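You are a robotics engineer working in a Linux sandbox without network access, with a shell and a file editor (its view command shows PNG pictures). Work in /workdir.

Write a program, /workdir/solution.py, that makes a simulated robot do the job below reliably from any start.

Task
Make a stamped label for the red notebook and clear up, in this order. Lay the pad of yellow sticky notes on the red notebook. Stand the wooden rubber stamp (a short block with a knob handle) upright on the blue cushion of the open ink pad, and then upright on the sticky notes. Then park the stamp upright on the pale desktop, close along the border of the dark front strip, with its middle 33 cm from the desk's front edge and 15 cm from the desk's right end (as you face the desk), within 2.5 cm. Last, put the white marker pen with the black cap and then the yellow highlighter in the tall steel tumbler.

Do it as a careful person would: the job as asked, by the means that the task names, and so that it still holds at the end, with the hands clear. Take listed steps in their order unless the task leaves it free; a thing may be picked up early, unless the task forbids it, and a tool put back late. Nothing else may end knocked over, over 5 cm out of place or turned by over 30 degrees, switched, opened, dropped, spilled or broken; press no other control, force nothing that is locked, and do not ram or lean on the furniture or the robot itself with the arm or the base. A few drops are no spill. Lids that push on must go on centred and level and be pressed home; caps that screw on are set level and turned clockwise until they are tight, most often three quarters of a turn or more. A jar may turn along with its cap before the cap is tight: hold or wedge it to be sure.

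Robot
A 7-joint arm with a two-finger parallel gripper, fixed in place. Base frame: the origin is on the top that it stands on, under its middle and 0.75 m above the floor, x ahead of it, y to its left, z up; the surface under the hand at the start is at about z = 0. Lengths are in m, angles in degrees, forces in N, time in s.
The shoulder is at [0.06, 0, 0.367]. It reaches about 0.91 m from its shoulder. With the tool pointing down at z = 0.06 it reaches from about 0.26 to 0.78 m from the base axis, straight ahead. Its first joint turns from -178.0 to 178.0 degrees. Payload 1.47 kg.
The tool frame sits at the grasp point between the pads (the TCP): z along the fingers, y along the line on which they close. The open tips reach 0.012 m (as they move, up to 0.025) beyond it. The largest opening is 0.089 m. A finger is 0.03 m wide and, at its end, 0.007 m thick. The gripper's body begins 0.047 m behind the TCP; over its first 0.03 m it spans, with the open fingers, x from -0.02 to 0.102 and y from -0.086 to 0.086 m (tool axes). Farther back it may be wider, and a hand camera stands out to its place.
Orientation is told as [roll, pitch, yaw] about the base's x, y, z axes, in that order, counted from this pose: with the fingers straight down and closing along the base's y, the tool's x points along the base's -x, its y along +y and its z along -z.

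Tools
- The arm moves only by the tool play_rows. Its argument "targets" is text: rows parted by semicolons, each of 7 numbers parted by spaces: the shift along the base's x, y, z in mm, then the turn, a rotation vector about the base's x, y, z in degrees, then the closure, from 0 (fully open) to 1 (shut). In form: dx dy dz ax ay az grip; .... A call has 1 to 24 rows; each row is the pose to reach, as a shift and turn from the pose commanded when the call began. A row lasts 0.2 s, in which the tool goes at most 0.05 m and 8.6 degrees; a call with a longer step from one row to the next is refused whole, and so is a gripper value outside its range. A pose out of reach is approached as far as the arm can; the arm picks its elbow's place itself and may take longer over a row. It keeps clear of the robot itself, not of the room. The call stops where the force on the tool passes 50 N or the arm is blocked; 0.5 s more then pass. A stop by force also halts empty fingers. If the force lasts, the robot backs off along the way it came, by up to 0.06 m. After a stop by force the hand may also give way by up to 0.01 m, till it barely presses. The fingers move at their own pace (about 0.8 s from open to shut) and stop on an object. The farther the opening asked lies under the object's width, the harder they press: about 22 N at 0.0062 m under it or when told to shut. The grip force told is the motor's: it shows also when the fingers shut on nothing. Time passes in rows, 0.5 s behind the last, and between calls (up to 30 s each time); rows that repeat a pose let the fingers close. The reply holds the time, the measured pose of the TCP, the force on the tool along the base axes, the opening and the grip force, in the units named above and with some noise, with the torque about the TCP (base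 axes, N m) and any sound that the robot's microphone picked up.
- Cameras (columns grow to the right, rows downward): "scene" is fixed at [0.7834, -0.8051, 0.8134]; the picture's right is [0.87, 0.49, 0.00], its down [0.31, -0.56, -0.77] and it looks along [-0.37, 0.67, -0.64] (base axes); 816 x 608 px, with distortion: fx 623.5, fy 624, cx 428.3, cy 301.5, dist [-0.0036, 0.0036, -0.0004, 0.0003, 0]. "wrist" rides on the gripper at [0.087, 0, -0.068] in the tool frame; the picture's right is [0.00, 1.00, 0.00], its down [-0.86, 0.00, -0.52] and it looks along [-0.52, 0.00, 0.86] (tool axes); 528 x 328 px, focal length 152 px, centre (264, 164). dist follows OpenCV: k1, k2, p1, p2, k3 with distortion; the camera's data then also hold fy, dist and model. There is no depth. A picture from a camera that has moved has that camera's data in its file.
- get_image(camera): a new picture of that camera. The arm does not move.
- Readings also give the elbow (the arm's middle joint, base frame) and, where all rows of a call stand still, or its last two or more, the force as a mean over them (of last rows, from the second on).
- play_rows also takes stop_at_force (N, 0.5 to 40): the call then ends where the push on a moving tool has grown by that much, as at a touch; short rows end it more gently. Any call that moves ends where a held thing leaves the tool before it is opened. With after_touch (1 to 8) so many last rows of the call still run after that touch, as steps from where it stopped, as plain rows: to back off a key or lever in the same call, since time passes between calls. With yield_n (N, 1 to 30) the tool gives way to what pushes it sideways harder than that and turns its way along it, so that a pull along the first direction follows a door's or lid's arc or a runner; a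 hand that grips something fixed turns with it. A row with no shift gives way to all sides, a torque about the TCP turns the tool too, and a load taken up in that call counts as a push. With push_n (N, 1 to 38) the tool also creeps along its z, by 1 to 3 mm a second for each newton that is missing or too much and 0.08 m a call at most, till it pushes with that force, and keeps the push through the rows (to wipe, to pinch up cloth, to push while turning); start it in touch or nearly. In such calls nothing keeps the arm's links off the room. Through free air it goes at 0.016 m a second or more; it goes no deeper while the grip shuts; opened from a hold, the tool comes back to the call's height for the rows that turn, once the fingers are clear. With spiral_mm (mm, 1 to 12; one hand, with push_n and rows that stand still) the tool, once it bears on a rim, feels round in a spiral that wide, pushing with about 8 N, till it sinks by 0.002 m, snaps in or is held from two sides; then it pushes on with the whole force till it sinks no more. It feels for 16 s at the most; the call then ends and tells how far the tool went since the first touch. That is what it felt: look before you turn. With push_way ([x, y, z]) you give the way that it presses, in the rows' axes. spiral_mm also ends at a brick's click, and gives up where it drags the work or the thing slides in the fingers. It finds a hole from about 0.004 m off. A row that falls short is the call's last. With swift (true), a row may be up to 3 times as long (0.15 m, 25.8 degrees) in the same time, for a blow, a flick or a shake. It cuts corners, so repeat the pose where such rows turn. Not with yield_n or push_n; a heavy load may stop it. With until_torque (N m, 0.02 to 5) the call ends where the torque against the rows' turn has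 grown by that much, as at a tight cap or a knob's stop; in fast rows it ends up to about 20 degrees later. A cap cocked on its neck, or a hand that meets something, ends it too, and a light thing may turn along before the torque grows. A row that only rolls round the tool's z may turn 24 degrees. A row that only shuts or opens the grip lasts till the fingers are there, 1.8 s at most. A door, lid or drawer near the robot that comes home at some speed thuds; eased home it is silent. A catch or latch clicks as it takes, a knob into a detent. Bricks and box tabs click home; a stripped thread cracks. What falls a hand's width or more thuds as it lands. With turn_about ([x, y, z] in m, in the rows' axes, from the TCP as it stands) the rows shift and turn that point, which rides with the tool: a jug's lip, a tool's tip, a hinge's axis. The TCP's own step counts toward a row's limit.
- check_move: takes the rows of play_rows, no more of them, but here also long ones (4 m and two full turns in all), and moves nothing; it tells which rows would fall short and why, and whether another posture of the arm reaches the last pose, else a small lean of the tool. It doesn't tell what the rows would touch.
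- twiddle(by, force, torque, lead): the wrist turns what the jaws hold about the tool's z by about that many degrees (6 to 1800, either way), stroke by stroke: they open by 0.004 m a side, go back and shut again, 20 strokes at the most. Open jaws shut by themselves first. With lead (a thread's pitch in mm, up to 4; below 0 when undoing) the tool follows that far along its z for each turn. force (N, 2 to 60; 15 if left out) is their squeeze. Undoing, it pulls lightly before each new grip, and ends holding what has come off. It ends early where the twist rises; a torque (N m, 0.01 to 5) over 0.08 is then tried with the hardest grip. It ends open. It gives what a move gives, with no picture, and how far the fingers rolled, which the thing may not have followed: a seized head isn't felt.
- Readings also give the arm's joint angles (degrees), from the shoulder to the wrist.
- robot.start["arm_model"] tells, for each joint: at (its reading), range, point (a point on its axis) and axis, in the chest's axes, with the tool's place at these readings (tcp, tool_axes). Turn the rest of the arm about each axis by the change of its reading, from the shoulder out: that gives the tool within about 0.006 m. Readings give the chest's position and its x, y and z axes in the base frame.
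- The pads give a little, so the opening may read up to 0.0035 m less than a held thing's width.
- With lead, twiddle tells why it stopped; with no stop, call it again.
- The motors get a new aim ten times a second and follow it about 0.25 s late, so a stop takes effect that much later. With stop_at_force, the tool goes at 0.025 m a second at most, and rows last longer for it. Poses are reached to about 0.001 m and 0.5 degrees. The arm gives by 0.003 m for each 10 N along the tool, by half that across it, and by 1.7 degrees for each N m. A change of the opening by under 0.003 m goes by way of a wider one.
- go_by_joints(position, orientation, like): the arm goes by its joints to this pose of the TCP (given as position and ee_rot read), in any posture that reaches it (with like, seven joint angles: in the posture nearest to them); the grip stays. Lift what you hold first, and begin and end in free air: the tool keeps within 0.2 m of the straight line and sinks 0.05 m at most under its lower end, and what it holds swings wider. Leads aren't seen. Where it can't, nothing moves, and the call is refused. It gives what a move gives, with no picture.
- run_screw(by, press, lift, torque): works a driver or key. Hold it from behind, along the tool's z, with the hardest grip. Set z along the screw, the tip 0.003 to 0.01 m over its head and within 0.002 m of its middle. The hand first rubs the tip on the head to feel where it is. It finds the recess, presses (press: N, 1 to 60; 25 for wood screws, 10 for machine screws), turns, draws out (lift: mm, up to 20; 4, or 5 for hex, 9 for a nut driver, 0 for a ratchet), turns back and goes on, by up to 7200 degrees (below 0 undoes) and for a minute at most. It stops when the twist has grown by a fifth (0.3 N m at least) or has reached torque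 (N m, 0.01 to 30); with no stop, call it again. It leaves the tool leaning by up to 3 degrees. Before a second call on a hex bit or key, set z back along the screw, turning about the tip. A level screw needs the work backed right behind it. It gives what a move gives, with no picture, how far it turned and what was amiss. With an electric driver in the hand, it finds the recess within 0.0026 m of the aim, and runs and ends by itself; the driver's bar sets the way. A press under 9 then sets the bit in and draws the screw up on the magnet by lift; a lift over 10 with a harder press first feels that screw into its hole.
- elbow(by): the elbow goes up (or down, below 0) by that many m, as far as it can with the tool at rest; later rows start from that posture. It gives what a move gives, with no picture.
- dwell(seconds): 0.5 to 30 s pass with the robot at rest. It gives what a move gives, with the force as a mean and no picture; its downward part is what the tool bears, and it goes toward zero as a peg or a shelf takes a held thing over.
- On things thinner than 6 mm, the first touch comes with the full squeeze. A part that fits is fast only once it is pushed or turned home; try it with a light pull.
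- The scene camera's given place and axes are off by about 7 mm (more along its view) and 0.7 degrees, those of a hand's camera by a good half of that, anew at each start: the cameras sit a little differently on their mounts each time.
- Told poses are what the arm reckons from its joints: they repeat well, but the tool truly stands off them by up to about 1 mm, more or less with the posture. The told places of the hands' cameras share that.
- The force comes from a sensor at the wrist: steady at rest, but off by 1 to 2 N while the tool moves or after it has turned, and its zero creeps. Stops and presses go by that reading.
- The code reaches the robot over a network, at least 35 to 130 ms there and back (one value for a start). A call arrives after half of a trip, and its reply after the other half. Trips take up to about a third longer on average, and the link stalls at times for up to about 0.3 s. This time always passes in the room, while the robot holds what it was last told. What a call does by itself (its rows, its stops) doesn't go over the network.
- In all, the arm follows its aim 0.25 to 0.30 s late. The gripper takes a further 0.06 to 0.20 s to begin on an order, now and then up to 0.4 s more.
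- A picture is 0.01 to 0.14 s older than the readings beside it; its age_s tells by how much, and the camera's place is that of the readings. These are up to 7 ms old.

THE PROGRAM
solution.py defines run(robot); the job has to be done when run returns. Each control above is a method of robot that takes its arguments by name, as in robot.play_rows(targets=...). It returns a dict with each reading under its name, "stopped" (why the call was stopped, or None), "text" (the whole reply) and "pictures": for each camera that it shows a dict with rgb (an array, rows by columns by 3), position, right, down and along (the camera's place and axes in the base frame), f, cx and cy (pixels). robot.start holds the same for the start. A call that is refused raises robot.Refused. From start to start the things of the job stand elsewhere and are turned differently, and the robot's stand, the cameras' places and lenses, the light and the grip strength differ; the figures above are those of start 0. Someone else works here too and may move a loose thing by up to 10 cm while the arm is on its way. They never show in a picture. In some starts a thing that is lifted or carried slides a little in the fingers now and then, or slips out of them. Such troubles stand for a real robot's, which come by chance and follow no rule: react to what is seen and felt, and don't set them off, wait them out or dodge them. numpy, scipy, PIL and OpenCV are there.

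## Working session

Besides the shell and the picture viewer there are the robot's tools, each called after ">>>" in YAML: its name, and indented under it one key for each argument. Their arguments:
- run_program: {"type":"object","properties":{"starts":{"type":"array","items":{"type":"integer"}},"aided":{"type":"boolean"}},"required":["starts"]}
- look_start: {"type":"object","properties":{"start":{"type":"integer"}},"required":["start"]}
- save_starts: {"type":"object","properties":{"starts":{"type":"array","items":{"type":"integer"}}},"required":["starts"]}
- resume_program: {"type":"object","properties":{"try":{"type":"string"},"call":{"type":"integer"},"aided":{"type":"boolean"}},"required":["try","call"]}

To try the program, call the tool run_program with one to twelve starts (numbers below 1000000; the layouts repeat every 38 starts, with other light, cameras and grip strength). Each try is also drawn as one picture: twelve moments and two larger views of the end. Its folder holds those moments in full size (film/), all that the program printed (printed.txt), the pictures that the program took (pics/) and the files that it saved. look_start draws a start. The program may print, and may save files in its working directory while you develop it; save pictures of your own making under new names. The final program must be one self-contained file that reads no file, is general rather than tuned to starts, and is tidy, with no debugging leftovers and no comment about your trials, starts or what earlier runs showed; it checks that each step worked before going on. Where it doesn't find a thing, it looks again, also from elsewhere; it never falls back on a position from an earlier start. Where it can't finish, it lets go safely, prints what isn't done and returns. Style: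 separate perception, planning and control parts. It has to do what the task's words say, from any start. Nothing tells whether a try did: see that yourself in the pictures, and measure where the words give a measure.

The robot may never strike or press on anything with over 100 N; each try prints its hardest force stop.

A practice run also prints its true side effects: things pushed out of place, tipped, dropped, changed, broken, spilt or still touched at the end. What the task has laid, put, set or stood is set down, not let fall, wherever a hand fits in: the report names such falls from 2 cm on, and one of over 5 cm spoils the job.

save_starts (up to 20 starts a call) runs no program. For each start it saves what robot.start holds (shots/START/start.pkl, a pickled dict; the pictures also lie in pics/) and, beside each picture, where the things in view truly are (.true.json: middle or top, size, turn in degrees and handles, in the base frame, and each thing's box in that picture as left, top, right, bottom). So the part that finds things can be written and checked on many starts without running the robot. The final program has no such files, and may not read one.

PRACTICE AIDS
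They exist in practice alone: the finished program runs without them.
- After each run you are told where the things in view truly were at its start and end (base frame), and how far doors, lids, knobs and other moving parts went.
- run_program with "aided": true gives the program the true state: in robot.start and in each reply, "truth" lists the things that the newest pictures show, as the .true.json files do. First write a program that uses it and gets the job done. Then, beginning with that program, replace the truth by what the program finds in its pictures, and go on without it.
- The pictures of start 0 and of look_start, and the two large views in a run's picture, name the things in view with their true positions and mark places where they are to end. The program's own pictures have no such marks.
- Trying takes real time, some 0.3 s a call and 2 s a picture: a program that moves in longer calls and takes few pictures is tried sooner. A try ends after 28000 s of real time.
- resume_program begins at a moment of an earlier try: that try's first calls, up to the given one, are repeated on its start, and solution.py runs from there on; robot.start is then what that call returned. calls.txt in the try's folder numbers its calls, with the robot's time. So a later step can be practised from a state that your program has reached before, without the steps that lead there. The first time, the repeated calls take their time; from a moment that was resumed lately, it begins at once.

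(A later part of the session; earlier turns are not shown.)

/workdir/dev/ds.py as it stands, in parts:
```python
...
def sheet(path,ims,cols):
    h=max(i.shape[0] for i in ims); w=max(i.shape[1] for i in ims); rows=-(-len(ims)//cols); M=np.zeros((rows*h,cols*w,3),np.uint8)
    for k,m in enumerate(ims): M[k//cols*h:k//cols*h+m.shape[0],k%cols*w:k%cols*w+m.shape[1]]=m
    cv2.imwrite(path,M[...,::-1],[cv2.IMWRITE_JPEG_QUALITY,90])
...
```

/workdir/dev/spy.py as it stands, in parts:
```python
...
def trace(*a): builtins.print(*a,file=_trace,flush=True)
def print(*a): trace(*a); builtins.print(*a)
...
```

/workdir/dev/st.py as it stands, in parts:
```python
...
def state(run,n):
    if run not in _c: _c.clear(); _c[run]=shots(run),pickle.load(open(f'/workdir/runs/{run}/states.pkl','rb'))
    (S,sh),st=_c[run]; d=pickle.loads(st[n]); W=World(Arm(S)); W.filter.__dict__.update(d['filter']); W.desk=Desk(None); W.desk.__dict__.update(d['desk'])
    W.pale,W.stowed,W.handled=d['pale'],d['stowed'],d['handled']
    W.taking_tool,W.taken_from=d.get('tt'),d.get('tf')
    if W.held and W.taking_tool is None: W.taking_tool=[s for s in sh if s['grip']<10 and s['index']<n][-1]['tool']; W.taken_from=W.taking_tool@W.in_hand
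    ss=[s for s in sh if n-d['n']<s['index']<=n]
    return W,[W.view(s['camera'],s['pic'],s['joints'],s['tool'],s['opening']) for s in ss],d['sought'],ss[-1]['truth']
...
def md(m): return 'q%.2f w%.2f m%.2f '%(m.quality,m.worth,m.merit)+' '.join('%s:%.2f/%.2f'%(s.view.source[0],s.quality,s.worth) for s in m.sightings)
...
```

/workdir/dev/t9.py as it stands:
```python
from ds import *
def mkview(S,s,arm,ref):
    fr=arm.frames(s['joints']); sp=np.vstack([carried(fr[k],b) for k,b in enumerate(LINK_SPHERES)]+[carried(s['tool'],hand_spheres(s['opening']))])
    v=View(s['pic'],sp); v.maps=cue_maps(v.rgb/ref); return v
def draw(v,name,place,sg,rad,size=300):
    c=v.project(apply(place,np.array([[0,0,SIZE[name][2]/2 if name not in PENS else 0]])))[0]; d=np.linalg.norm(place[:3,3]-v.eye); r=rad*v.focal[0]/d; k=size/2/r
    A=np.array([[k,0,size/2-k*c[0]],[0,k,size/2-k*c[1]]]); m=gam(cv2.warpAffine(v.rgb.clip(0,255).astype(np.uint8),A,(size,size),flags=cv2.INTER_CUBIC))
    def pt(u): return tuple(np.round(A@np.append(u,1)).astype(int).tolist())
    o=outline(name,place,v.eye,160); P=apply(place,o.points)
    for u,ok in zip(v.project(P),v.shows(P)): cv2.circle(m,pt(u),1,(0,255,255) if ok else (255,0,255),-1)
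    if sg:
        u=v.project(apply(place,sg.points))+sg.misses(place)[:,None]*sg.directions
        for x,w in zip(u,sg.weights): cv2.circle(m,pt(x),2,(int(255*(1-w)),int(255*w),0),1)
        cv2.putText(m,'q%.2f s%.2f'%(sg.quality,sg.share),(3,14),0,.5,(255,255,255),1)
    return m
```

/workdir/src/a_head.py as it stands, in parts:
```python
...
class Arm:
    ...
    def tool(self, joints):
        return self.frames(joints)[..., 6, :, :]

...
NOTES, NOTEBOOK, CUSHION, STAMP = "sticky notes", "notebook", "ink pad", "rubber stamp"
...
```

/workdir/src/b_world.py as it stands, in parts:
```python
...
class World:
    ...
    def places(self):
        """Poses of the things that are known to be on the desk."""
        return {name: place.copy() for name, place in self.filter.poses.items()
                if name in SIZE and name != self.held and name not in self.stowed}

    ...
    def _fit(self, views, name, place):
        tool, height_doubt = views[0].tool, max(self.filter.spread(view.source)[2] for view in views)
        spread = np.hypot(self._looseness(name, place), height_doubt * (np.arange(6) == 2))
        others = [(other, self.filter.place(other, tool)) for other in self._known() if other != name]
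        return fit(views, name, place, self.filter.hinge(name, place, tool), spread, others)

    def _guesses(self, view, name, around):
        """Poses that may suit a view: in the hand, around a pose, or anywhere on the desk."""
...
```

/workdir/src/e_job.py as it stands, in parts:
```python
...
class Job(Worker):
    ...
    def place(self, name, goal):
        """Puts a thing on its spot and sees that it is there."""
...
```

>>> run_program:
  starts: [22,10,13,35,37,19]
  aided: true

```text
start 22: the program ran to its end; ended at 313 s after 203 calls; force stops 0; side effects: none; picture: runs/014_start22/film.png
truly, at the start (base frame, m): sticky notes middle [0.309, -0.752, 0.005], turned 24.0 degrees; notebook middle [0.156, -0.392, 0.007], turned -13.0 degrees; rubber stamp middle [0.359, -0.288, 0.039], turned -45.0 degrees; ink pad top [0.476, -0.413, 0.014], turned -109.0 degrees; marker pen middle [0.124, -0.081, 0.009], turned 48.0 degrees; steel tumbler middle [0.24, -0.17, 0.08], turned -42.0 degrees; highlighter middle [-0.168, -0.331, 0.009], turned -83.0 degrees
truly, at the end (base frame, m): sticky notes middle [0.159, -0.395, 0.018], turned 87.0 degrees; notebook middle [0.156, -0.392, 0.007], turned -13.0 degrees; rubber stamp middle [0.455, -0.536, 0.039], turned 134.0 degrees; ink pad top [0.476, -0.413, 0.014], turned -109.0 degrees; marker pen middle [0.245, -0.16, 0.072], turned -102.0 degrees; steel tumbler middle [0.24, -0.17, 0.08], turned -42.0 degrees
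truly, parts that move: black disc case lid turns from 0 (shut) to 170 (open) degrees: -0 at the start, -0 to -0 on the way, -0 at the end; right charger spring contact slides from 0 (shut) to 4 (open) mm: -0 at the start, -0 to -0 on the way, -0 at the end; white disc case lid turns from 0 (shut) to 170 (open) degrees: -0 at the start, -0 to -0 on the way, -0 at the end; disc write button slides from 0 (shut) to 2 (open) mm: -0 at the start, -0 to -0 on the way, -0 at the end; disc writer lid turns from 0 (shut) to 100 (open) degrees: -0 at the start, -0 to -0 on the way, -0 at the end; copy button slides from 0 (shut) to 2 (open) mm: -0 at the start, -0 to -0 on the way, -0 at the end; left charger spring contact slides from 0 (shut) to 4 (open) mm: -0 at the start, -0 to -0 on the way, -0 at the end
Trouble: the rubber stamp slipped out of the fingers.
Trouble: the highlighter couldn't be lined up.
   MOVED marker pen [ 0.24  -0.159  0.072] -81.0 -> [ 0.244 -0.16   0.072] -99.0

start 10: the program ran to its end; ended at 552 s after 321 calls; force stops 0; side effects: stamp tipped; picture: runs/014_start10/film.png
truly, at the start (base frame, m): sticky notes middle [0.805, -0.359, 0.005], turned -90.0 degrees; notebook middle [0.476, -0.148, 0.007], turned -74.0 degrees; rubber stamp middle [0.871, -0.23, 0.039], turned 0.0 degrees; ink pad top [0.689, 0.094, 0.014], turned -135.0 degrees; desk right wing top [0.1, 0.02, 0.0], turned 0.0 degrees; marker pen middle [0.205, -0.085, 0.009], turned 173.0 degrees; steel tumbler middle [0.452, 0.098, 0.08], turned 97.0 degrees; highlighter middle [0.428, -0.009, 0.009], turned -3.0 degrees
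truly, at the end (base frame, m): sticky notes middle [0.48, -0.153, 0.018], turned -73.0 degrees; notebook middle [0.476, -0.148, 0.007], turned -74.0 degrees; rubber stamp middle [0.619, -0.17, 0.015], turned 176.0 degrees; ink pad top [0.689, 0.094, 0.014], turned -135.0 degrees; desk right wing top [0.1, 0.02, 0.0], turned 0.0 degrees; marker pen middle [0.205, -0.085, 0.009], turned 173.0 degrees; steel tumbler middle [0.452, 0.098, 0.08], turned 97.0 degrees; highlighter middle [0.428, -0.009, 0.009], turned -3.0 degrees
truly, parts that move: disc write button slides from 0 (shut) to 2 (open) mm: -0 at the start, -0 to -0 on the way, -0 at the end; black disc case lid turns from 0 (shut) to 170 (open) degrees: -0 at the start, -0 to -0 on the way, -0 at the end; right charger spring contact slides from 0 (shut) to 4 (open) mm: -0 at the start, -0 to -0 on the way, -0 at the end; white disc case lid turns from 0 (shut) to 170 (open) degrees: -0 at the start, -0 to -0 on the way, -0 at the end
Trouble: the rubber stamp slipped out of the fingers.
Trouble: the rubber stamp couldn't be taken.
Trouble: the rubber stamp couldn't be taken.
Trouble: the rubber stamp slipped out of the fingers.
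Trouble: there is no way to take the rubber stamp.
Trouble: there is no way to take the rubber stamp.
Not done: park the stamp.
Not done: put the marker pen in the tumbler.
Not done: put the highlighter in the tumbler.

start 13: the program ran to its end; ended at 268 s after 166 calls; force stops 0; side effects: none; picture: runs/014_start13/film.png
truly, at the start (base frame, m): sticky notes middle [0.856, -0.221, 0.005], turned -175.0 degrees; notebook middle [0.501, -0.139, 0.007], turned -52.0 degrees; rubber stamp middle [0.689, -0.168, 0.039], turned 0.0 degrees; ink pad top [0.814, 0.04, 0.014], turned 46.0 degrees; desk right wing top [0.1, 0.02, 0.0], turned 0.0 degrees; marker pen middle [0.25, 0.114, 0.009], turned 165.0 degrees; steel tumbler middle [0.546, 0.077, 0.08], turned -42.0 degrees; highlighter middle [0.227, -0.057, 0.009], turned -58.0 degrees
truly, at the end (base frame, m): sticky notes middle [0.503, -0.144, 0.018], turned -81.0 degrees; notebook middle [0.501, -0.139, 0.007], turned -52.0 degrees; rubber stamp middle [0.801, -0.059, 0.039], turned 2.0 degrees; ink pad top [0.814, 0.04, 0.014], turned 46.0 degrees; desk right wing top [0.1, 0.02, 0.0], turned 0.0 degrees; marker pen middle [0.54, 0.081, 0.072], turned 64.0 degrees; steel tumbler middle [0.546, 0.077, 0.08], turned -42.0 degrees
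truly, parts that move: right charger spring contact slides from 0 (shut) to 4 (open) mm: -0 at the start, -0 to -0 on the way, -0 at the end; disc write button slides from 0 (shut) to 2 (open) mm: -0 at the start, -0 to -0 on the way, -0 at the end; black disc case lid turns from 0 (shut) to 170 (open) degrees: -0 at the start, -0 to -0 on the way, -0 at the end; white disc case lid turns from 0 (shut) to 170 (open) degrees: -0 at the start, -0 to -0 on the way, -0 at the end; left charger spring contact slides from 0 (shut) to 4 (open) mm: -0 at the start, -0 to -0 on the way, -0 at the end; disc writer lid turns from 0 (shut) to 100 (open) degrees: -0 at the start, -0 to -0 on the way, -0 at the end
Trouble: the marker pen slipped out of the fingers.
Trouble: a move ended early (the held thing left the tool; the commanded pose is now the measured one).
Trouble: the highlighter met something on its way into the tumbler.

start 35: the program ran to its end; ended at 257 s after 160 calls; force stops 0; side effects: none; picture: runs/014_start35/film.png
truly, at the start (base frame, m): sticky notes middle [0.758, -0.342, 0.005], turned -65.0 degrees; notebook middle [0.478, -0.155, 0.007], turned -13.0 degrees; rubber stamp middle [0.499, -0.001, 0.039], turned 0.0 degrees; ink pad top [0.712, 0.038, 0.014], turned -36.0 degrees; marker pen middle [0.22, 0.015, 0.009], turned -118.0 degrees; steel tumbler middle [0.366, 0.116, 0.08], turned 88.0 degrees; highlighter middle [0.245, -0.188, 0.009], turned -107.0 degrees; disc write button middle [0.244, 0.2, 0.032], slid to -0.0 (shut 0.0, open 0.002); rechargeable cell middle [0.467, 0.199, 0.007], turned -6.0 degrees; rechargeable cell middle [0.488, 0.184, 0.007], turned 5.0 degrees; left charger spring contact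 middle [0.382, 0.306, 0.02], slid to -0.0 (shut 0.0, open 0.004); right charger spring contact middle [0.418, 0.306, 0.02], slid to -0.0 (shut 0.0, open 0.004); battery charger middle [0.4, 0.289, 0.012], turned 0.0 degrees; disc writer lid middle [0.19, 0.293, 0.048], turned to -0.0 degrees (shut 0.0, open 100.0); rechargeable cell middle [0.523, 0.21, 0.007], turned -9.0 degrees; rechargeable cell middle [0.507, 0.3, 0.007], turned 24.0 degrees
truly, at the end (base frame, m): sticky notes middle [0.48, -0.157, 0.018], turned -104.0 degrees; notebook middle [0.478, -0.155, 0.007], turned -13.0 degrees; rubber stamp middle [0.801, -0.059, 0.039], turned 0.0 degrees; ink pad top [0.712, 0.038, 0.014], turned -36.0 degrees; desk right wing top [0.1, 0.02, 0.0], turned 0.0 degrees; marker pen middle [0.366, 0.131, 0.072], turned -87.0 degrees; steel tumbler middle [0.366, 0.116, 0.08], turned 88.0 degrees
truly, parts that move: disc write button slides from 0 (shut) to 2 (open) mm: -0 at the start, -0 to -0 on the way, -0 at the end; left charger spring contact slides from 0 (shut) to 4 (open) mm: -0 at the start, -0 to -0 on the way, -0 at the end; right charger spring contact slides from 0 (shut) to 4 (open) mm: -0 at the start, -0 to -0 on the way, -0 at the end; disc writer lid turns from 0 (shut) to 100 (open) degrees: -0 at the start, -0 to -0 on the way, -0 at the end; black disc case lid turns from 0 (shut) to 170 (open) degrees: -0 at the start, -0 to -0 on the way, -0 at the end; white disc case lid turns from 0 (shut) to 170 (open) degrees: -0 at the start, -0 to -0 on the way, -0 at the end; copy button slides from 0 (shut) to 2 (open) mm: -0 at the start, -0 to -0 on the way, -0 at the end
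Trouble: there is no way to put down the marker pen.

start 37: the program ran to its end; ended at 1014 s after 450 calls; force stops 0; side effects: none; picture: runs/014_start37/film.png
truly, at the start (base frame, m): sticky notes middle [0.799, -0.343, 0.005], turned -113.0 degrees; notebook middle [0.372, -0.288, 0.007], turned 139.0 degrees; rubber stamp middle [0.608, -0.193, 0.039], turned 0.0 degrees; ink pad top [0.635, 0.114, 0.014], turned 101.0 degrees; marker pen middle [0.379, -0.068, 0.009], turned 179.0 degrees; steel tumbler middle [0.558, -0.05, 0.08], turned -20.0 degrees; highlighter middle [0.183, -0.019, 0.009], turned -96.0 degrees; rechargeable cell middle [0.388, 0.184, 0.007], turned 5.0 degrees; rechargeable cell middle [0.367, 0.199, 0.007], turned -6.0 degrees; rechargeable cell middle [0.423, 0.21, 0.007], turned -9.0 degrees; right charger spring contact middle [0.318, 0.306, 0.02], slid to -0.0 (shut 0.0, open 0.004); battery charger middle [0.3, 0.289, 0.012], turned 0.0 degrees; left charger spring contact middle [0.282, 0.306, 0.02], slid to -0.0 (shut 0.0, open 0.004); rechargeable cell middle [0.407, 0.3, 0.007], turned 24.0 degrees; disc write button middle [0.144, 0.2, 0.032], slid to -0.0 (shut 0.0, open 0.002); black disc case lid middle [0.53, 0.26, 0.009], turned to -0.0 degrees (shut 0.0, open 170.0)
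truly, at the end (base frame, m): sticky notes middle [0.371, -0.287, 0.018], turned -131.0 degrees; notebook middle [0.372, -0.288, 0.007], turned 139.0 degrees; rubber stamp middle [0.701, -0.064, 0.039], turned -3.0 degrees; ink pad top [0.635, 0.114, 0.014], turned 101.0 degrees; marker pen middle [0.56, -0.049, 0.072], turned 43.0 degrees; steel tumbler middle [0.558, -0.05, 0.08], turned -20.0 degrees; highlighter middle [0.183, -0.019, 0.009], turned -96.0 degrees
truly, parts that move: right charger spring contact slides from 0 (shut) to 4 (open) mm: -0 at the start, -0 to -0 on the way, -0 at the end; left charger spring contact slides from 0 (shut) to 4 (open) mm: -0 at the start, -0 to -0 on the way, -0 at the end; disc write button slides from 0 (shut) to 2 (open) mm: -0 at the start, -0 to -0 on the way, -0 at the end; black disc case lid turns from 0 (shut) to 170 (open) degrees: -0 at the start, -0 to -0 on the way, -0 at the end; white disc case lid turns from 0 (shut) to 170 (open) degrees: -0 at the start, -0 to -0 on the way, -0 at the end; disc writer lid turns from 0 (shut) to 100 (open) degrees: -0 at the start, -0 to -0 on the way, -0 at the end
Trouble: the marker pen slipped out of the fingers.
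Trouble: the highlighter couldn't be taken.
Trouble: the highlighter couldn't be taken.
Trouble: the highlighter couldn't be taken.
Trouble: the highlighter couldn't be taken.
Trouble: the highlighter couldn't be taken.
Trouble: the highlighter couldn't be taken.
Not done: put the highlighter in the tumbler.

start 19: the program ran to its end; ended at 514 s after 357 calls; force stops 0; side effects: none; picture: runs/014_start19/film.png
truly, at the start (base frame, m): sticky notes middle [0.791, -0.31, 0.005], turned 10.0 degrees; notebook middle [0.58, -0.285, 0.007], turned -57.0 degrees; rubber stamp middle [0.67, 0.06, 0.039], turned 0.0 degrees; ink pad top [0.81, 0.102, 0.014], turned -95.0 degrees; desk right wing top [0.2, 0.02, 0.0], turned 0.0 degrees; marker pen middle [0.424, 0.113, 0.009], turned -116.0 degrees; steel tumbler middle [0.361, -0.056, 0.08], turned -174.0 degrees; highlighter middle [0.224, -0.008, 0.009], turned 23.0 degrees
truly, at the end (base frame, m): sticky notes middle [0.583, -0.289, 0.018], turned 32.0 degrees; notebook middle [0.58, -0.285, 0.007], turned -57.0 degrees; rubber stamp middle [0.899, -0.059, 0.039], turned 178.0 degrees; ink pad top [0.81, 0.103, 0.014], turned -95.0 degrees; desk right wing top [0.2, 0.02, 0.0], turned 0.0 degrees; steel tumbler middle [0.361, -0.056, 0.08], turned -174.0 degrees; highlighter middle [0.144, 0.059, 0.009], turned 135.0 degrees
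truly, parts that move: disc write button slides from 0 (shut) to 2 (open) mm: -0 at the start, -0 to -0 on the way, -0 at the end; left charger spring contact slides from 0 (shut) to 4 (open) mm: -0 at the start, -0 to -0 on the way, -0 at the end; right charger spring contact slides from 0 (shut) to 4 (open) mm: -0 at the start, -0 to -0 on the way, -0 at the end; disc writer lid turns from 0 (shut) to 100 (open) degrees: -0 at the start, -0 to -0 on the way, -0 at the end; black disc case lid turns from 0 (shut) to 170 (open) degrees: -0 at the start, -0 to -0 on the way, -0 at the end; white disc case lid turns from 0 (shut) to 170 (open) degrees: -0 at the start, -0 to -0 on the way, -0 at the end; copy button slides from 0 (shut) to 2 (open) mm: -0 at the start, -0 to -0 on the way, -0 at the end; lead test button slides from 0 (shut) to 2 (open) mm: -0 at the start, -0 to -0 on the way, -0 at the end
Trouble: the highlighter slipped out of the fingers.
Trouble: the highlighter met something on its way into the tumbler.
Trouble: the highlighter met something on its way into the tumbler.
Trouble: the highlighter met something on its way into the tumbler.
Trouble: the highlighter isn't to be seen.
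Trouble: the highlighter met something on its way into the tumbler.
Not done: put the highlighter in the tumbler.
   MOVED marker pen [ 0.36  -0.055  0.072] -85.0 -> [ 0.365 -0.057  0.072] -22.0
   MOVED marker pen [ 0.365 -0.057  0.072] -22.0 -> [ 0.349 -0.053  0.072] 173.0
```

```bash
cd /workdir; cat > tr.sh <<'E'
#!/bin/sh
# tr.sh run from to [m]: trace lines between two call numbers; m keeps the moves
awk -v a=$2 -v b=$3 '{ if (match($0,/^   #[0-9]+/)) n=substr($0,5,RLENGTH-4)+0; if (n>=a && n<=b) print }' runs/$1/trace.txt | grep -v REFUSED | { [ "$4" = m ] && cat || awk '!/^   #[0-9]+ (go_b|play)/ || /stopped|left|heard/'; } | sed 's/ seen [a-z]* |//; s/^ *//; s/, /,/g; s/: the force on the tool.*//' | cut -c1-175
E
chmod +x tr.sh; for r in runs/014*; do echo $r $(tail -1 $r/trace.txt); done; grep -n 'STEP\|Trouble' runs/014_start10/trace.txt | head -8; ./tr.sh 014_start10 92 160
```

```text
runs/014_start10 cpu 139 wall 979
runs/014_start13 cpu 56 wall 525
runs/014_start19 cpu 84 wall 1012
runs/014_start22 cpu 64 wall 648
runs/014_start35 cpu 67 wall 528
runs/014_start37 cpu 92 wall 1543
8:STEP sticky notes notebook 78
36:STEP rubber stamp ink pad 155
62:STEP rubber stamp sticky notes 208
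86:STEP rubber stamp None 268
102:Trouble: the rubber stamp slipped out of the fingers.
197:Trouble: the rubber stamp couldn't be taken.
295:Trouble: the rubber stamp couldn't be taken.
314:Trouble: the rubber stamp slipped out of the fingers.
#92 look w 0.2s rubber UNSEEN e[143,95,24] y-29/170 t0/90
#93 look s 0.3s rubber UNSEEN e[143,95,24] y-29/170 t0/90
adopt rubber stamp e[0,-1,2] y-15/170 t95/90
adopt rubber stamp e[-4,-11,24] y-98/170 t0/90
#98 look w 0.5s rubber e[-4,-11,24] y-98/170 t0/90
#100 look w 0.4s rubber e[-5,-9,24] y-97/170 t0/90
approach rubber stamp
#103 look w 0.5s rubber e[-4,-10,24] y-96/170 t0/90
grasp rubber stamp
#106 look w 1.0s rubber UNSEEN e[-4,-10,24] y-96/170 t0/90
find rubber stamp
#111 look w 0.5s rubber e[-5,-9,24] y-96/170 t0/90
approach rubber stamp
#113 look w 0.7s rubber e[-4,-10,24] y-96/170 t0/90
grasp rubber stamp
adopt rubber stamp e[-1,1,1] y-12/170 t89/90
#116 look w 1.0s rubber e[-1,1,1] y-12/170 t89/90
find rubber stamp
adopt rubber stamp e[-4,-11,24] y-95/170 t0/90
#119 look w 0.8s rubber e[-4,-11,24] y-95/170 t0/90
#121 look w 0.5s rubber e[-6,-10,24] y-95/170 t0/90
approach rubber stamp
#123 look w 0.8s rubber e[-5,-8,24] y-94/170 t0/90
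grasp rubber stamp
adopt rubber stamp e[-3,0,9] y-10/170 t90/90
#126 look w 0.8s rubber e[-3,0,9] y-10/170 t90/90
find rubber stamp
adopt rubber stamp e[-4,-10,24] y-99/170 t0/90
#129 look w 0.7s rubber e[-4,-10,24] y-99/170 t0/90
#131 look w 0.4s rubber e[-5,-10,24] y-96/170 t0/90
approach rubber stamp
#133 look w 0.7s rubber e[-3,-10,24] y-98/170 t0/90
grasp rubber stamp
adopt rubber stamp e[0,2,1] y-12/170 t89/90
#136 look w 0.8s rubber e[0,2,1] y-12/170 t89/90
find rubber stamp
adopt rubber stamp e[-4,-11,24] y-94/170 t0/90
#139 look w 0.6s rubber e[-4,-11,24] y-94/170 t0/90
#141 look w 0.4s rubber e[-5,-10,24] y-95/170 t0/90
approach rubber stamp
#143 look w 0.4s rubber e[-4,-10,24] y-94/170 t0/90
grasp rubber stamp
adopt rubber stamp e[0,2,3] y-12/170 t90/90
#146 look w 0.9s rubber e[0,2,3] y-12/170 t90/90
find rubber stamp
adopt rubber stamp e[-4,-11,24] y-96/170 t0/90
#149 look w 0.6s rubber e[-4,-11,24] y-96/170 t0/90
#151 look w 0.5s rubber e[-4,-9,24] y-95/170 t0/90
approach rubber stamp
adopt rubber stamp e[-1,2,3] y-11/170 t86/90
#153 look w 0.5s rubber e[-1,2,3] y-11/170 t86/90
Trouble: the rubber stamp couldn't be taken.
withdraw 
find rubber stamp
adopt rubber stamp e[-4,-11,24] y-97/170 t0/90
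#155 look w 0.7s rubber e[-4,-11,24] y-97/170 t0/90
#157 look w 0.4s rubber e[-5,-10,24] y-96/170 t0/90
approach rubber stamp
#159 look w 0.5s rubber e[-4,-9,24] y-96/170 t0/90
grasp rubber stamp
```

```bash
cd /workdir/dev; export OMP_NUM_THREADS=1 OPENBLAS_NUM_THREADS=1; cat > u7.py <<'E'
from st import *
ims=[]
for n in (98,103,116,119):
    W,vs,so,T=state('014_start10',n); v=vs[0]; c=np.array(T[STAMP]['centre'])
    ms=[W._fit(vs,STAMP,p) for p in W._guesses(v,STAMP,W.places()[STAMP])]
    up=max((m for m in ms if m.place[2,2]>.8),key=lambda m:m.merit,default=None); ly=max((m for m in ms if m.place[2,2]<.8),key=lambda m:m.merit,default=None)
    for m in (up,ly):
        if m: print(n,md(m),m.place[:3,3],m.place[:3,2]); ims.append(draw(v,STAMP,m.place,m.sightings[0],.07,320))
sheet('/tmp/ex.jpg',ims,4)
E
python3 u7.py; cd ..; ./tr.sh 014_start10 84 91 m;  ./tr.sh 014_start10 222 245 m | tail -32
```

```text
98 q0.84 w1.00 m0.44 w:0.84/1.00 [ 0.614 -0.195  0.   ] [ 0. -0.  1.]
98 q0.52 w1.00 m0.12 w:0.52/1.00 [ 0.616 -0.148  0.029] [-0.093 -0.959 -0.269]
103 q0.80 w1.00 m0.40 w:0.80/1.00 [ 0.614 -0.194 -0.   ] [ 0. -0.  1.]
103 q0.69 w1.00 m0.29 w:0.69/1.00 [ 0.624 -0.145  0.016] [-0.198 -0.98   0.009]
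116 q0.00 w0.00 m-0.00  [ 0.549 -0.209  0.012] [0. 0. 1.]
#84 play t139.1 p[479,-152,138] F[-0.3,-0.2,-0.6] g28.8/22 q[-17,19,2,126,-20,44,135]  
#85 look w 0.4s rubber e[-1,0,1] y-163/17 t0/0
bring 
#86 go_b t143.2 p[758,-89,123] F[1.8,-1.8,2.5] g0.0/18 q[-6,51,-2,81,7,34,-12] dq32 the held thing left the tool; the commanded pose is now the  
Trouble: the rubber stamp slipped out of the fingers.
withdraw 
#87 play t146.6 p[740,-89,191] F[-0.2,0.1,-0.1] g0.0/17 q[-6,40,-3,87,6,38,-12]  
find rubber stamp
#88 go_b t148.0 p[710,-82,180] F[0.2,-0.1,-0.1] g0.0/17 q[-7,33,0,107,0,15,0] dq0  
#89 look w 0.4s rubber UNSEEN e[143,95,24] y-29/170 t0/90
#90 look s 0.3s rubber UNSEEN e[143,95,24] y-29/170 t0/90
#91 go_b t150.1 p[710,-82,300] F[0.0,0.3,0.4] g0.0/18 q[-7,21,0,103,0,30,0] dq0  
#225 play t378.2 p[582,-257,92] F[2.7,-2.9,2.6] g61.6/0 q[-38,50,-3,90,53,64,-136]  
#226 play t381.6 p[607,-215,43] F[-0.1,-0.1,0.1] g61.6/0 q[-35,55,0,90,57,57,-137]  
#227 look w 0.8s rubber e[-1,1,5] y170/170 t91/90
#228 play t383.7 p[608,-216,45] F[-0.4,-0.6,3.1] g26.0/21 q[-35,55,0,90,57,57,-137]  
#229 play t384.9 p[608,-215,65] F[0.4,-0.8,1.4] g0.0/18 q[-36,52,0,91,56,58,-136] stopped in row 3: the held thing left the tool; the commande 
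Trouble: the rubber stamp slipped out of the fingers.
withdraw 
find rubber stamp
#230 go_b t388.5 p[575,-131,180] F[-0.5,1.2,-0.1] g0.0/18 q[-13,15,-2,136,0,4,0] dq2  
adopt rubber stamp e[-3,-10,24] y85/176 t0/90
#231 look w 0.5s rubber e[-3,-10,24] y85/176 t0/90
approach rubber stamp
#232 play t391.9 p[575,-131,180] F[-0.4,1.0,0.1] g62.4/0 q[-14,15,0,136,1,3,-1]  
#233 go_b t395.2 p[630,-167,137] F[-2.4,3.2,-2.3] g62.4/0 q[-12,43,0,86,-15,60,131] dq1  
#234 look w 0.5s rubber e[-1,-9,24] y85/176 t0/90
grasp rubber stamp
#235 play t396.7 p[631,-165,137] F[-2.6,3.4,-2.7] g62.4/0 q[-12,43,0,86,-15,60,132]  
#236 play t400.1 p[619,-178,70] F[0.3,-0.2,0.2] g62.0/0 q[-13,49,-1,88,-15,52,132]  
adopt rubber stamp e[-4,-1,8] y-3/176 t90/90
#237 look w 0.6s rubber e[-4,-1,8] y-3/176 t90/90
#238 play t402.3 p[632,-164,137] F[-0.2,-0.1,0.2] g62.0/0 q[-11,43,-1,86,-14,60,131]  
find rubber stamp
#239 go_b t405.8 p[568,-121,203] F[2.3,-2.2,2.7] g62.4/0 q[-16,10,2,138,-2,7,1] dq2  
adopt rubber stamp e[-3,-11,24] y90/176 t0/90
#240 look w 0.7s rubber e[-3,-11,24] y90/176 t0/90
#241 go_b t407.5 p[568,-166,180] F[2.1,-2.5,2.5] g62.4/0 q[-18,16,0,136,-1,4,1] dq1  
#242 look w 0.7s rubber e[-3,-10,24] y92/176 t0/90
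approach rubber stamp
#243 go_b t412.3 p[626,-163,137] F[0.3,-0.5,0.4] g62.0/0 q[-14,40,3,92,-20,54,121] dq2  
#244 look w 0.8s rubber e[-3,-9,24] y92/176 t0/90
grasp rubber stamp
#245 play t414.0 p[627,-162,138] F[0.2,-0.7,0.4] g62.4/0 q[-14,40,3,92,-20,55,121]  Traceback (most recent call last):
  File "/workdir/dev/u7.py", line 8, in <module>
    if m: print(n,md(m),m.place[:3,3],m.place[:3,2]); ims.append(draw(v,STAMP,m.place,m.sightings[0],.07,320))
                                                                                      ~~~~~~~~~~~^^^
IndexError: list index out of range
```

```bash
cd /workdir/dev; export OMP_NUM_THREADS=1 OPENBLAS_NUM_THREADS=1; sed -i 's/        if m: print/        if m and m.sightings: print/' u7.py; python3 u7.py
```

```text
98 q0.84 w1.00 m0.44 w:0.84/1.00 [ 0.614 -0.195  0.   ] [ 0. -0.  1.]
98 q0.52 w1.00 m0.12 w:0.52/1.00 [ 0.616 -0.148  0.029] [-0.093 -0.959 -0.269]
103 q0.80 w1.00 m0.40 w:0.80/1.00 [ 0.614 -0.194 -0.   ] [ 0. -0.  1.]
103 q0.69 w1.00 m0.29 w:0.69/1.00 [ 0.624 -0.145  0.016] [-0.198 -0.98   0.009]
116 q0.67 w1.00 m0.27 w:0.67/1.00 [ 0.625 -0.145  0.016] [-0.208 -0.978  0.01 ]
119 q0.78 w1.00 m0.38 w:0.78/1.00 [ 0.613 -0.195  0.   ] [ 0. -0.  1.]
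119 q0.58 w1.00 m0.18 w:0.58/1.00 [ 0.625 -0.145  0.031] [-0.216 -0.96  -0.18 ]
```

View /tmp/ex.jpg

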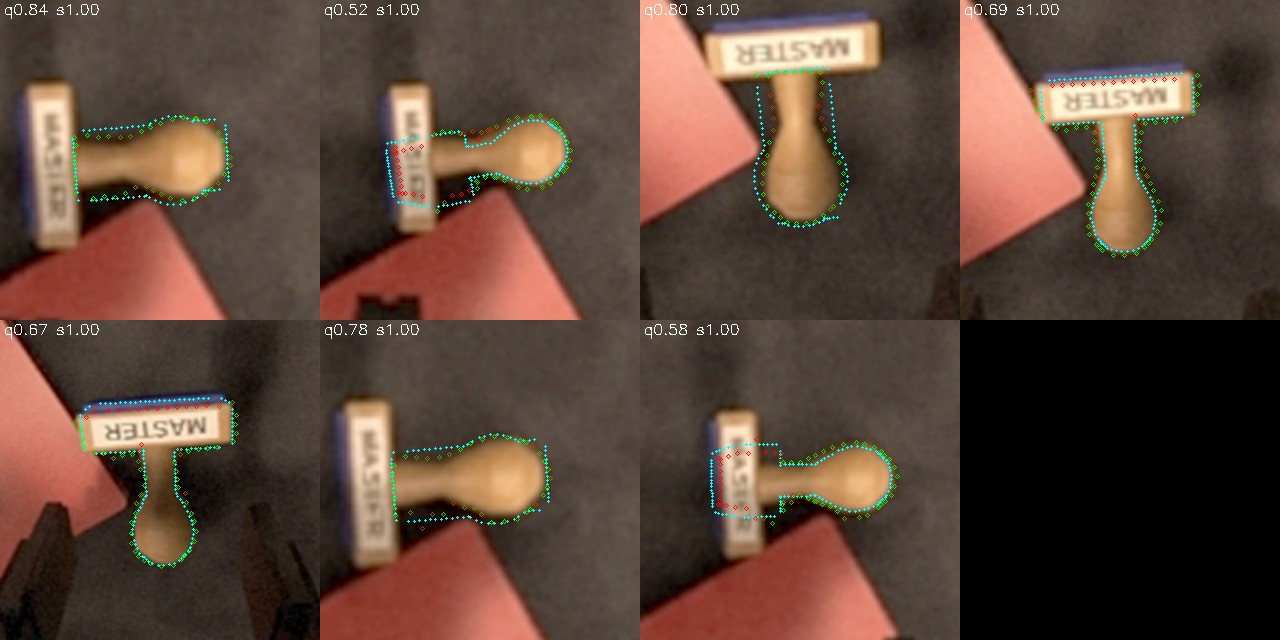

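```bash
cd /workdir; for r in 13 19; do echo == $r; n=$(grep -B3 -m1 Trouble runs/014_start$r/trace.txt | grep -o '#[0-9]*' | tail -1 | tr -d '#'); ./tr.sh 014_start$r $((n-6)) $((n+75)) | grep -v '^grasp\|^approach\|^withdraw\|^find\|^let_go' | head -42; done
```

```text
== 13
#96 look w 0.5s marker e[-1,-2,0] y165/165 t0/0
#99 look w 0.9s marker e[-1,-2,0] y165/165 t0/0
Trouble: the marker pen slipped out of the fingers.
#102 go_b t170.9 p[297,99,75] F[-0.2,0.0,-0.1] g0.0/20 q[-51,32,57,148,-22,45,-137] dq137 the held thing left the tool; the commanded pose is now the  
Trouble: a move ended early (the held thing left the tool; the commanded pose is now the measured one).
#104 look w 0.1s steel  e[0,-2,0] y-4/-42 t0/0
changed 0.019
#106 look w 0.7s marker e[-1,-2,0] y164/164 t0/0
#109 look w 0.5s marker e[-1,-2,0] y164/164 t0/0
#112 look w 0.8s marker e[-1,-2,0] y164/164 t0/0
#115 look w 0.3s marker e[0,-2,1] y164/164 t0/0
bring 
#119 look ws 0.7s marker e[1,-1,0] y-174/-171 t81/86 | steel  e[-1,-2,-1] y-3/-42 t0/0
#126 look w 0.1s steel  e[0,-2,-1] y-4/-42 t0/0
changed 0.094
STEP highlighter steel tumbler 418
#128 look w 0.1s steel  e[0,-2,-1] y-3/-42 t0/0
#130 look w 0.2s highli e[0,-2,1] y-58/-58 t1/0
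#133 look w 0.2s highli e[0,-2,2] y-58/-58 t1/0
#136 look w 0.3s highli e[0,-1,1] y-58/-58 t1/0
#139 look w 0.2s highli e[0,0,1] y-59/-59 t1/0
bring 
#144 look ws 0.5s highli e[-1,-3,3] y60/41 t87/89 | steel  e[0,-2,0] y-3/-42 t0/0
#146 play t244.5 p[532,51,244] F[0.2,-0.2,0.8] g16.8/28 q[-30,15,13,128,68,67,41] stopped in row 16
Trouble: the highlighter met something on its way into the tumbler.
#149 look ws 0.3s highli e[-2,-4,3] y53/-58 t89/91
bring 
#152 look ws 0.6s highli e[-1,-3,3] y133/-117 t89/92 | steel  e[-1,-2,0] y-3/-42 t0/0
#159 look w 0.1s steel  e[-1,-2,0] y-3/-42 t0/0
changed 0.273
#161 look w 0.1s sticky e[-1,-2,1] y-171/-81 t0/0
#163 look w 0.5s rubber e[0,-3,0] y1/2 t0/0
cpu 56 wall 525
== 19
#138 look w 0.0s highli e[1,0,0] y23/23 t1/0
bring 
#144 go_b t250.0 p[308,-9,258] F[0.9,-1.1,-0.3] g0.0/23 q[48,-61,-18,178,-60,74,-59] dq64 the held thing left the tool; the commanded pose is now the  {'heard': 'thud'}
Trouble: the highlighter slipped out of the fingers.
adopt highlighter e[17,-1,0] y-4/177 t0/108
#146 look w 0.3s steel  e[1,1,-1] y9/-174 t0/0
changed 0.000
adopt highlighter e[0,1,1] y176/177 t0/108
#148 look w 0.2s highli e[0,0,1] y176/177 t0/108
#152 look w 0.1s highli e[0,0,0] y176/177 t0/108
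#155 look w 0.2s highli e[0,0,0] y177/177 t0/108
#158 look w 0.1s highli e[0,0,1] y177/178 t0/107
bring 
#166 look ws 0.7s steel  e[0,2,-2] y9/-174 t0/0 | highli e[0,0,1] y149/174 t88/89
#168 play t289.5 p[354,-75,246] F[-0.2,0.0,1.1] g15.6/28 q[-87,10,44,134,33,85,32] stopped in row 12
Trouble: the highlighter met something on its way into the tumbler.
put_back 
bring 
#175 look ws 0.5s highli e[2,0,2] y176/177 t0/108
#178 play t304.9 p[219,84,30] F[-0.2,0.1,0.4] g15.6/27 q[-48,37,48,157,-42,38,-133] stopped in row 11
#183 look w 0.1s steel  e[0,2,-2] y9/-174 t0/0
changed 0.000
#185 look w 0.1s highli e[-1,1,0] y176/177 t0/108
#188 look w 0.2s highli e[0,1,0] y176/177 t0/108
#191 look w 0.2s highli e[0,1,0] y176/177 t0/108
#194 look w 0.2s highli e[0,0,0] y177/177 t0/107
bring 
#201 look ws 0.5s steel  e[-1,3,-2] y10/-174 t0/0 | highli e[0,0,1] y177/-61 t90/91
#203 play t345.9 p[362,-82,243] F[0.3,-0.1,1.5] g15.6/28 q[-68,9,25,133,36,85,29] stopped in row 16
Trouble: the highlighter met something on its way into the tumbler.
#206 look ws 0.4s highli e[0,0,1] y-61/-53 t89/92
bring 
#209 look ws 0.7s steel  e[-1,4,-2] y10/-174 t0/0 | highli e[-1,1,0] y69/-16 t89/92
#211 play t354.3 p[364,-69,243] F[0.0,0.2,1.9] g15.6/28 q[-66,8,24,135,38,85,28] stopped in row 13
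Trouble: the highlighter met something on its way into the tumbler.
put_back 
bring 
#218 look ws 0.5s highli e[1,0,1] y177/177 t0/108
```

```bash
cd /workdir; F='^grasp\|^approach\|^withdraw\|^let_go'; echo == 13; ./tr.sh 014_start13 99 103 m; echo == 19; ./tr.sh 014_start19 218 270 | grep -v "$F" | head -22; echo == 37; n=$(grep -A2 'STEP highl' runs/014_start37/trace.txt | grep -o '#[0-9]*' | tail -1 | tr -d '#'); ./tr.sh 014_start37 $((n+2)) $((n+16)) m | head -22
```

```text
== 13
#99 look w 0.9s marker e[-1,-2,0] y165/165 t0/0
#100 play t168.8 p[298,99,31] F[-0.1,-0.1,0.2] g16.8/28 q[-42,39,45,146,-30,39,-133]  
#101 play t170.0 p[297,99,76] F[-0.3,0.1,-0.3] g0.0/21 q[-52,32,57,148,-22,45,-137]  
Trouble: the marker pen slipped out of the fingers.
withdraw 
find steel tumbler
#102 go_b t170.9 p[297,99,75] F[-0.2,0.0,-0.1] g0.0/20 q[-51,32,57,148,-22,45,-137] dq137 the held thing left the tool; the commanded pose is now the  
Trouble: a move ended early (the held thing left the tool; the commanded pose is now the measured one).
withdraw 
find steel tumbler
#103 go_b t174.4 p[496,67,262] F[0.6,-0.9,4.0] g0.0/21 q[8,-13,1,152,0,15,0] dq1  
== 19
#218 look ws 0.5s highli e[1,0,1] y177/177 t0/108
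#221 play t369.9 p[216,85,30] F[0.5,0.0,1.3] g15.6/28 q[-47,38,48,157,-42,39,-132] stopped in row 10
find steel tumbler
#226 look w 0.1s steel  e[-1,3,-2] y10/-174 t0/0
changed 0.000
find highlighter
#228 look w 0.1s highli e[-1,1,0] y177/177 t0/108
#231 look w 0.1s highli UNSEEN e[62,-57,0] y177/166 t0/90
find highlighter
#234 look w 0.1s highli UNSEEN e[62,-57,0] y177/166 t0/90
#235 look s 0.1s highli UNSEEN e[62,-57,0] y177/166 t0/90
#237 look w 0.1s highli UNSEEN e[62,-57,0] y177/166 t0/90
#238 look s 0.2s highli UNSEEN e[62,-57,0] y177/166 t0/90
adopt highlighter e[451,-413,19] y-147/166 t1/90
#243 look w 0.2s highli UNSEEN e[451,-413,19] y-147/166 t1/90
#244 look s 0.3s highli e[451,-415,17] y-147/166 t0/90
Trouble: the highlighter isn't to be seen.
find steel tumbler
#270 look w 0.3s steel  e[-2,3,-3] y12/-174 t1/0
changed 0.000
find highlighter
== 37
#140 go_b t230.0 p[231,-29,129] F[0.4,-0.6,0.9] g35.5/0 q[57,-31,-76,164,-36,58,-152] dq0  
#141 look w 0.1s highli e[0,-2,3] y-95/-96 t0/0
approach highlighter
#142 go_b t237.4 p[200,39,104] F[0.8,0.1,-0.7] g35.5/0 q[12,-5,23,170,-19,45,145] dq4  
#143 look w 0.1s highli e[0,-2,3] y-96/-96 t0/0
grasp highlighter
#144 play t238.4 p[201,40,105] F[1.2,-0.1,-0.5] g35.5/0 q[12,-6,23,170,-19,46,144]  
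#145 play t241.3 p[195,25,51] F[-0.1,-0.1,-0.2] g35.5/0 q[5,13,20,168,-45,35,163]  {'out of reach,approached as far as the arm can': "row 4 (row 4: the arm would meet the robo
#146 play t242.2 p[194,25,51] F[0.2,0.1,0.1] g35.5/0 q[5,13,20,168,-45,35,163]  {'out of reach,approached as far as the arm can': "row 1 (row 1: the arm would meet the robot's
#147 play t243.4 p[200,40,105] F[0.3,0.6,-0.1] g35.5/0 q[8,-6,28,170,-18,45,144]  
find highlighter
#148 go_b t250.1 p[232,-30,131] F[-0.8,0.0,1.4] g35.5/0 q[56,-32,-76,164,-36,59,-151] dq1  
#149 look w 0.1s highli e[0,-2,4] y-96/-96 t0/0
approach highlighter
#150 go_b t257.5 p[200,39,105] F[0.2,0.0,0.3] g35.5/0 q[12,-6,24,170,-19,46,144] dq2  
#151 look w 0.2s highli e[0,-2,4] y-96/-96 t1/0
grasp highlighter
#152 play t258.6 p[202,40,105] F[0.0,0.2,0.0] g35.5/0 q[12,-5,24,170,-19,46,144]  
#153 play t261.6 p[194,24,50] F[0.5,0.2,0.6] g35.5/0 q[9,13,16,168,-44,35,163]  {'out of reach,approached as far as the arm can': "row 4 (row 4: the arm would meet the robot's
#154 play t262.4 p[194,24,50] F[-0.1,-0.1,-0.2] g35.5/0 q[9,13,16,168,-44,35,163]  {'out of reach,approached as far as the arm can': "row 1 (row 1: the arm would meet the robo
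```

```bash
cd /workdir; F='^grasp\|^approach\|^withdraw\|^let_go'; echo == 35; n=$(grep -B4 -m1 Trouble runs/014_start35/trace.txt | grep -o '#[0-9]*' | tail -1 | tr -d '#'); ./tr.sh 014_start35 $((n-8)) $((n+14)) | grep -v "$F"; echo == 22; n=$(grep -B4 'lined up' runs/014_start22/trace.txt | grep -o '#[0-9]*' | tail -1 | tr -d '#'); ./tr.sh 014_start22 $((n-26)) $((n+8)) m | grep -v "$F"; grep -B5 -A9 'slipped' runs/014_start22/trace.txt | cut -c1-150
```

```text
== 35
#99 look w 0.6s marker e[1,0,0] y-118/-118 t0/0
#102 look w 0.7s marker e[1,0,0] y-118/-118 t0/0
#105 look w 0.2s marker e[1,0,0] y-118/-118 t0/0
bring 
Trouble: there is no way to put down the marker pen.
#108 look ws 0.7s marker e[2,1,0] y-118/-118 t0/0
bring 
#113 look ws 0.8s steel  e[-1,1,-1] y-7/88 t0/0 | marker e[2,0,1] y-160/-157 t81/89
find steel tumbler
== 22
#154 go_b t261.7 p[-158,-408,95] F[0.8,0.3,-0.7] g35.6/0 q[-72,50,-46,103,21,66,135] dq1  
#155 look w 0.1s highli e[0,-1,2] y-83/-83 t1/0
#156 play t262.7 p[-158,-408,95] F[0.8,-0.1,-0.8] g35.6/0 q[-72,50,-46,103,21,66,135]  
#157 play t266.1 p[-162,-374,34] F[0.2,-0.3,0.3] g35.6/0 q[-74,55,-43,109,25,57,133]  
#158 look w 0.2s highli e[0,0,1] y-83/-83 t1/0
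#159 play t267.8 p[-162,-374,34] F[0.2,-0.1,0.3] g16.9/29 q[-74,54,-43,109,25,57,133]  
#160 play t269.0 p[-162,-374,79] F[0.0,-0.2,-0.5] g16.9/28 q[-71,49,-47,111,22,61,133]  
#161 look w 0.2s highli e[1,0,1] y-82/-82 t0/1
bring 
#162 go_b t271.5 p[122,-331,272] F[-0.1,-0.4,0.5] g16.9/28 q[-57,20,-29,107,10,102,73] dq2  
#163 go_b t273.6 p[250,-188,302] F[-0.1,-0.6,0.5] g16.9/28 q[-45,16,-7,113,8,114,6] dq2  
#165 look ws 0.4s highli e[0,0,1] y-51/-57 t87/91 | steel  e[0,1,0] y-6/-42 t0/0
#166 go_b t275.4 p[257,-178,302] F[-0.3,-0.3,0.3] g16.9/28 q[-42,14,7,114,-7,112,-4] dq1  
#168 look ws 0.7s highli e[1,-1,1] y-60/-168 t89/89 | steel  e[1,0,0] y-6/-42 t0/0
#169 go_b t277.8 p[238,-191,300] F[-0.1,0.0,0.6] g16.9/28 q[-42,8,-26,123,22,108,16] dq0  
#171 look ws 0.6s highli e[1,-2,3] y5/43 t89/89 | steel  e[1,0,0] y-5/-42 t0/0
#172 go_b t280.5 p[261,-168,301] F[-0.4,0.1,0.5] g16.9/28 q[-42,10,22,121,-21,109,-14] dq3  
#174 look ws 0.8s highli e[1,0,2] y-45/-92 t89/90 | steel  e[1,0,0] y-5/-42 t0/0
#175 go_b t282.9 p[250,-188,302] F[-0.2,-0.3,0.8] g16.9/28 q[-47,15,-5,114,8,113,6] dq0  
#177 look ws 0.3s highli e[1,-1,4] y-22/22 t89/90 | steel  e[1,0,0] y-5/-42 t0/0
#178 go_b t284.7 p[260,-174,302] F[-0.3,-0.4,0.5] g16.9/28 q[-46,13,18,116,-15,112,-9] dq2  
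#180 look ws 0.6s highli e[1,0,3] y-49/-76 t89/90 | steel  e[1,0,0] y-6/-42 t0/0
Trouble: the highlighter couldn't be lined up.
#182 look ws 0.5s highli e[1,0,2] y-43/-80 t89/90
bring 
#183 go_b t287.2 p[261,-168,304] F[-0.3,-0.1,0.8] g16.9/27 q[-42,10,22,121,-21,110,-15] dq5  
#185 look ws 0.6s highli e[1,0,2] y-54/-74 t89/90 | steel  e[1,0,-1] y-6/-42 t0/0
#186 go_b t289.4 p[254,-185,305] F[-0.4,-0.3,0.7] g16.9/28 q[-41,16,-3,112,1,114,0] dq1  
#188 look ws 0.5s highli e[1,-1,2] y-50/-57 t89/91 | steel  e[1,0,-1] y-5/-42 t0/0
 bring 
   #81 go_b t140.8 p[455, -538, 120] F[-0.2, -0.3, -1.1] g28.8/28 q[-52, 53, -2, 73, 2, 54, -14] dq1  
   #83 look ws 0.6s seen hiinmanorusttu | rubber e[1, 0, -5] y-45/132 t6/3
   #84 play t142.6 p[453, -537, 120] F[-0.1, -0.1, -0.3] g29.5/0 q[-54, 48, -1, 82, 4, 44, -16]  
   #85 play t143.9 p[454, -537, 110] F[0.0, 0.4, -1.0] g0.0/21 q[-54, 50, -1, 82, 4, 43, -16] stopped in row 1: the held thing left the tool; the comm
Trouble: the rubber stamp slipped out of the fingers.
 withdraw 
   #86 play t147.3 p[447, -533, 180] F[-0.4, 0.4, -0.2] g0.0/20 q[-54, 42, -1, 83, 4, 49, -16]  
 find rubber stamp
   #87 go_b t149.0 p[424, -497, 180] F[-0.1, 0.4, 0.6] g0.0/21 q[-53, 27, -1, 117, 1, 11, -1] dq1  
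   #88 look w 0.4s seen innoru | rubber e[0, 0, 0] y-48/130 t0/0
 approach rubber stamp
   #89 play t151.7 p[424, -497, 180] F[0.3, -0.1, 0.5] g61.6/0 q[-53, 27, -1, 117, 1, 11, -1]  
   #90 go_b t154.2 p[452, -539, 139] F[-0.5, -0.1, 0.5] g61.6/0 q[-54, 51, 0, 72, 0, 57, -84] dq1  
   #91 look w 0.5s seen hiinnorust | rubber e[-1, -1, 0] y-49/130 t0/0
```

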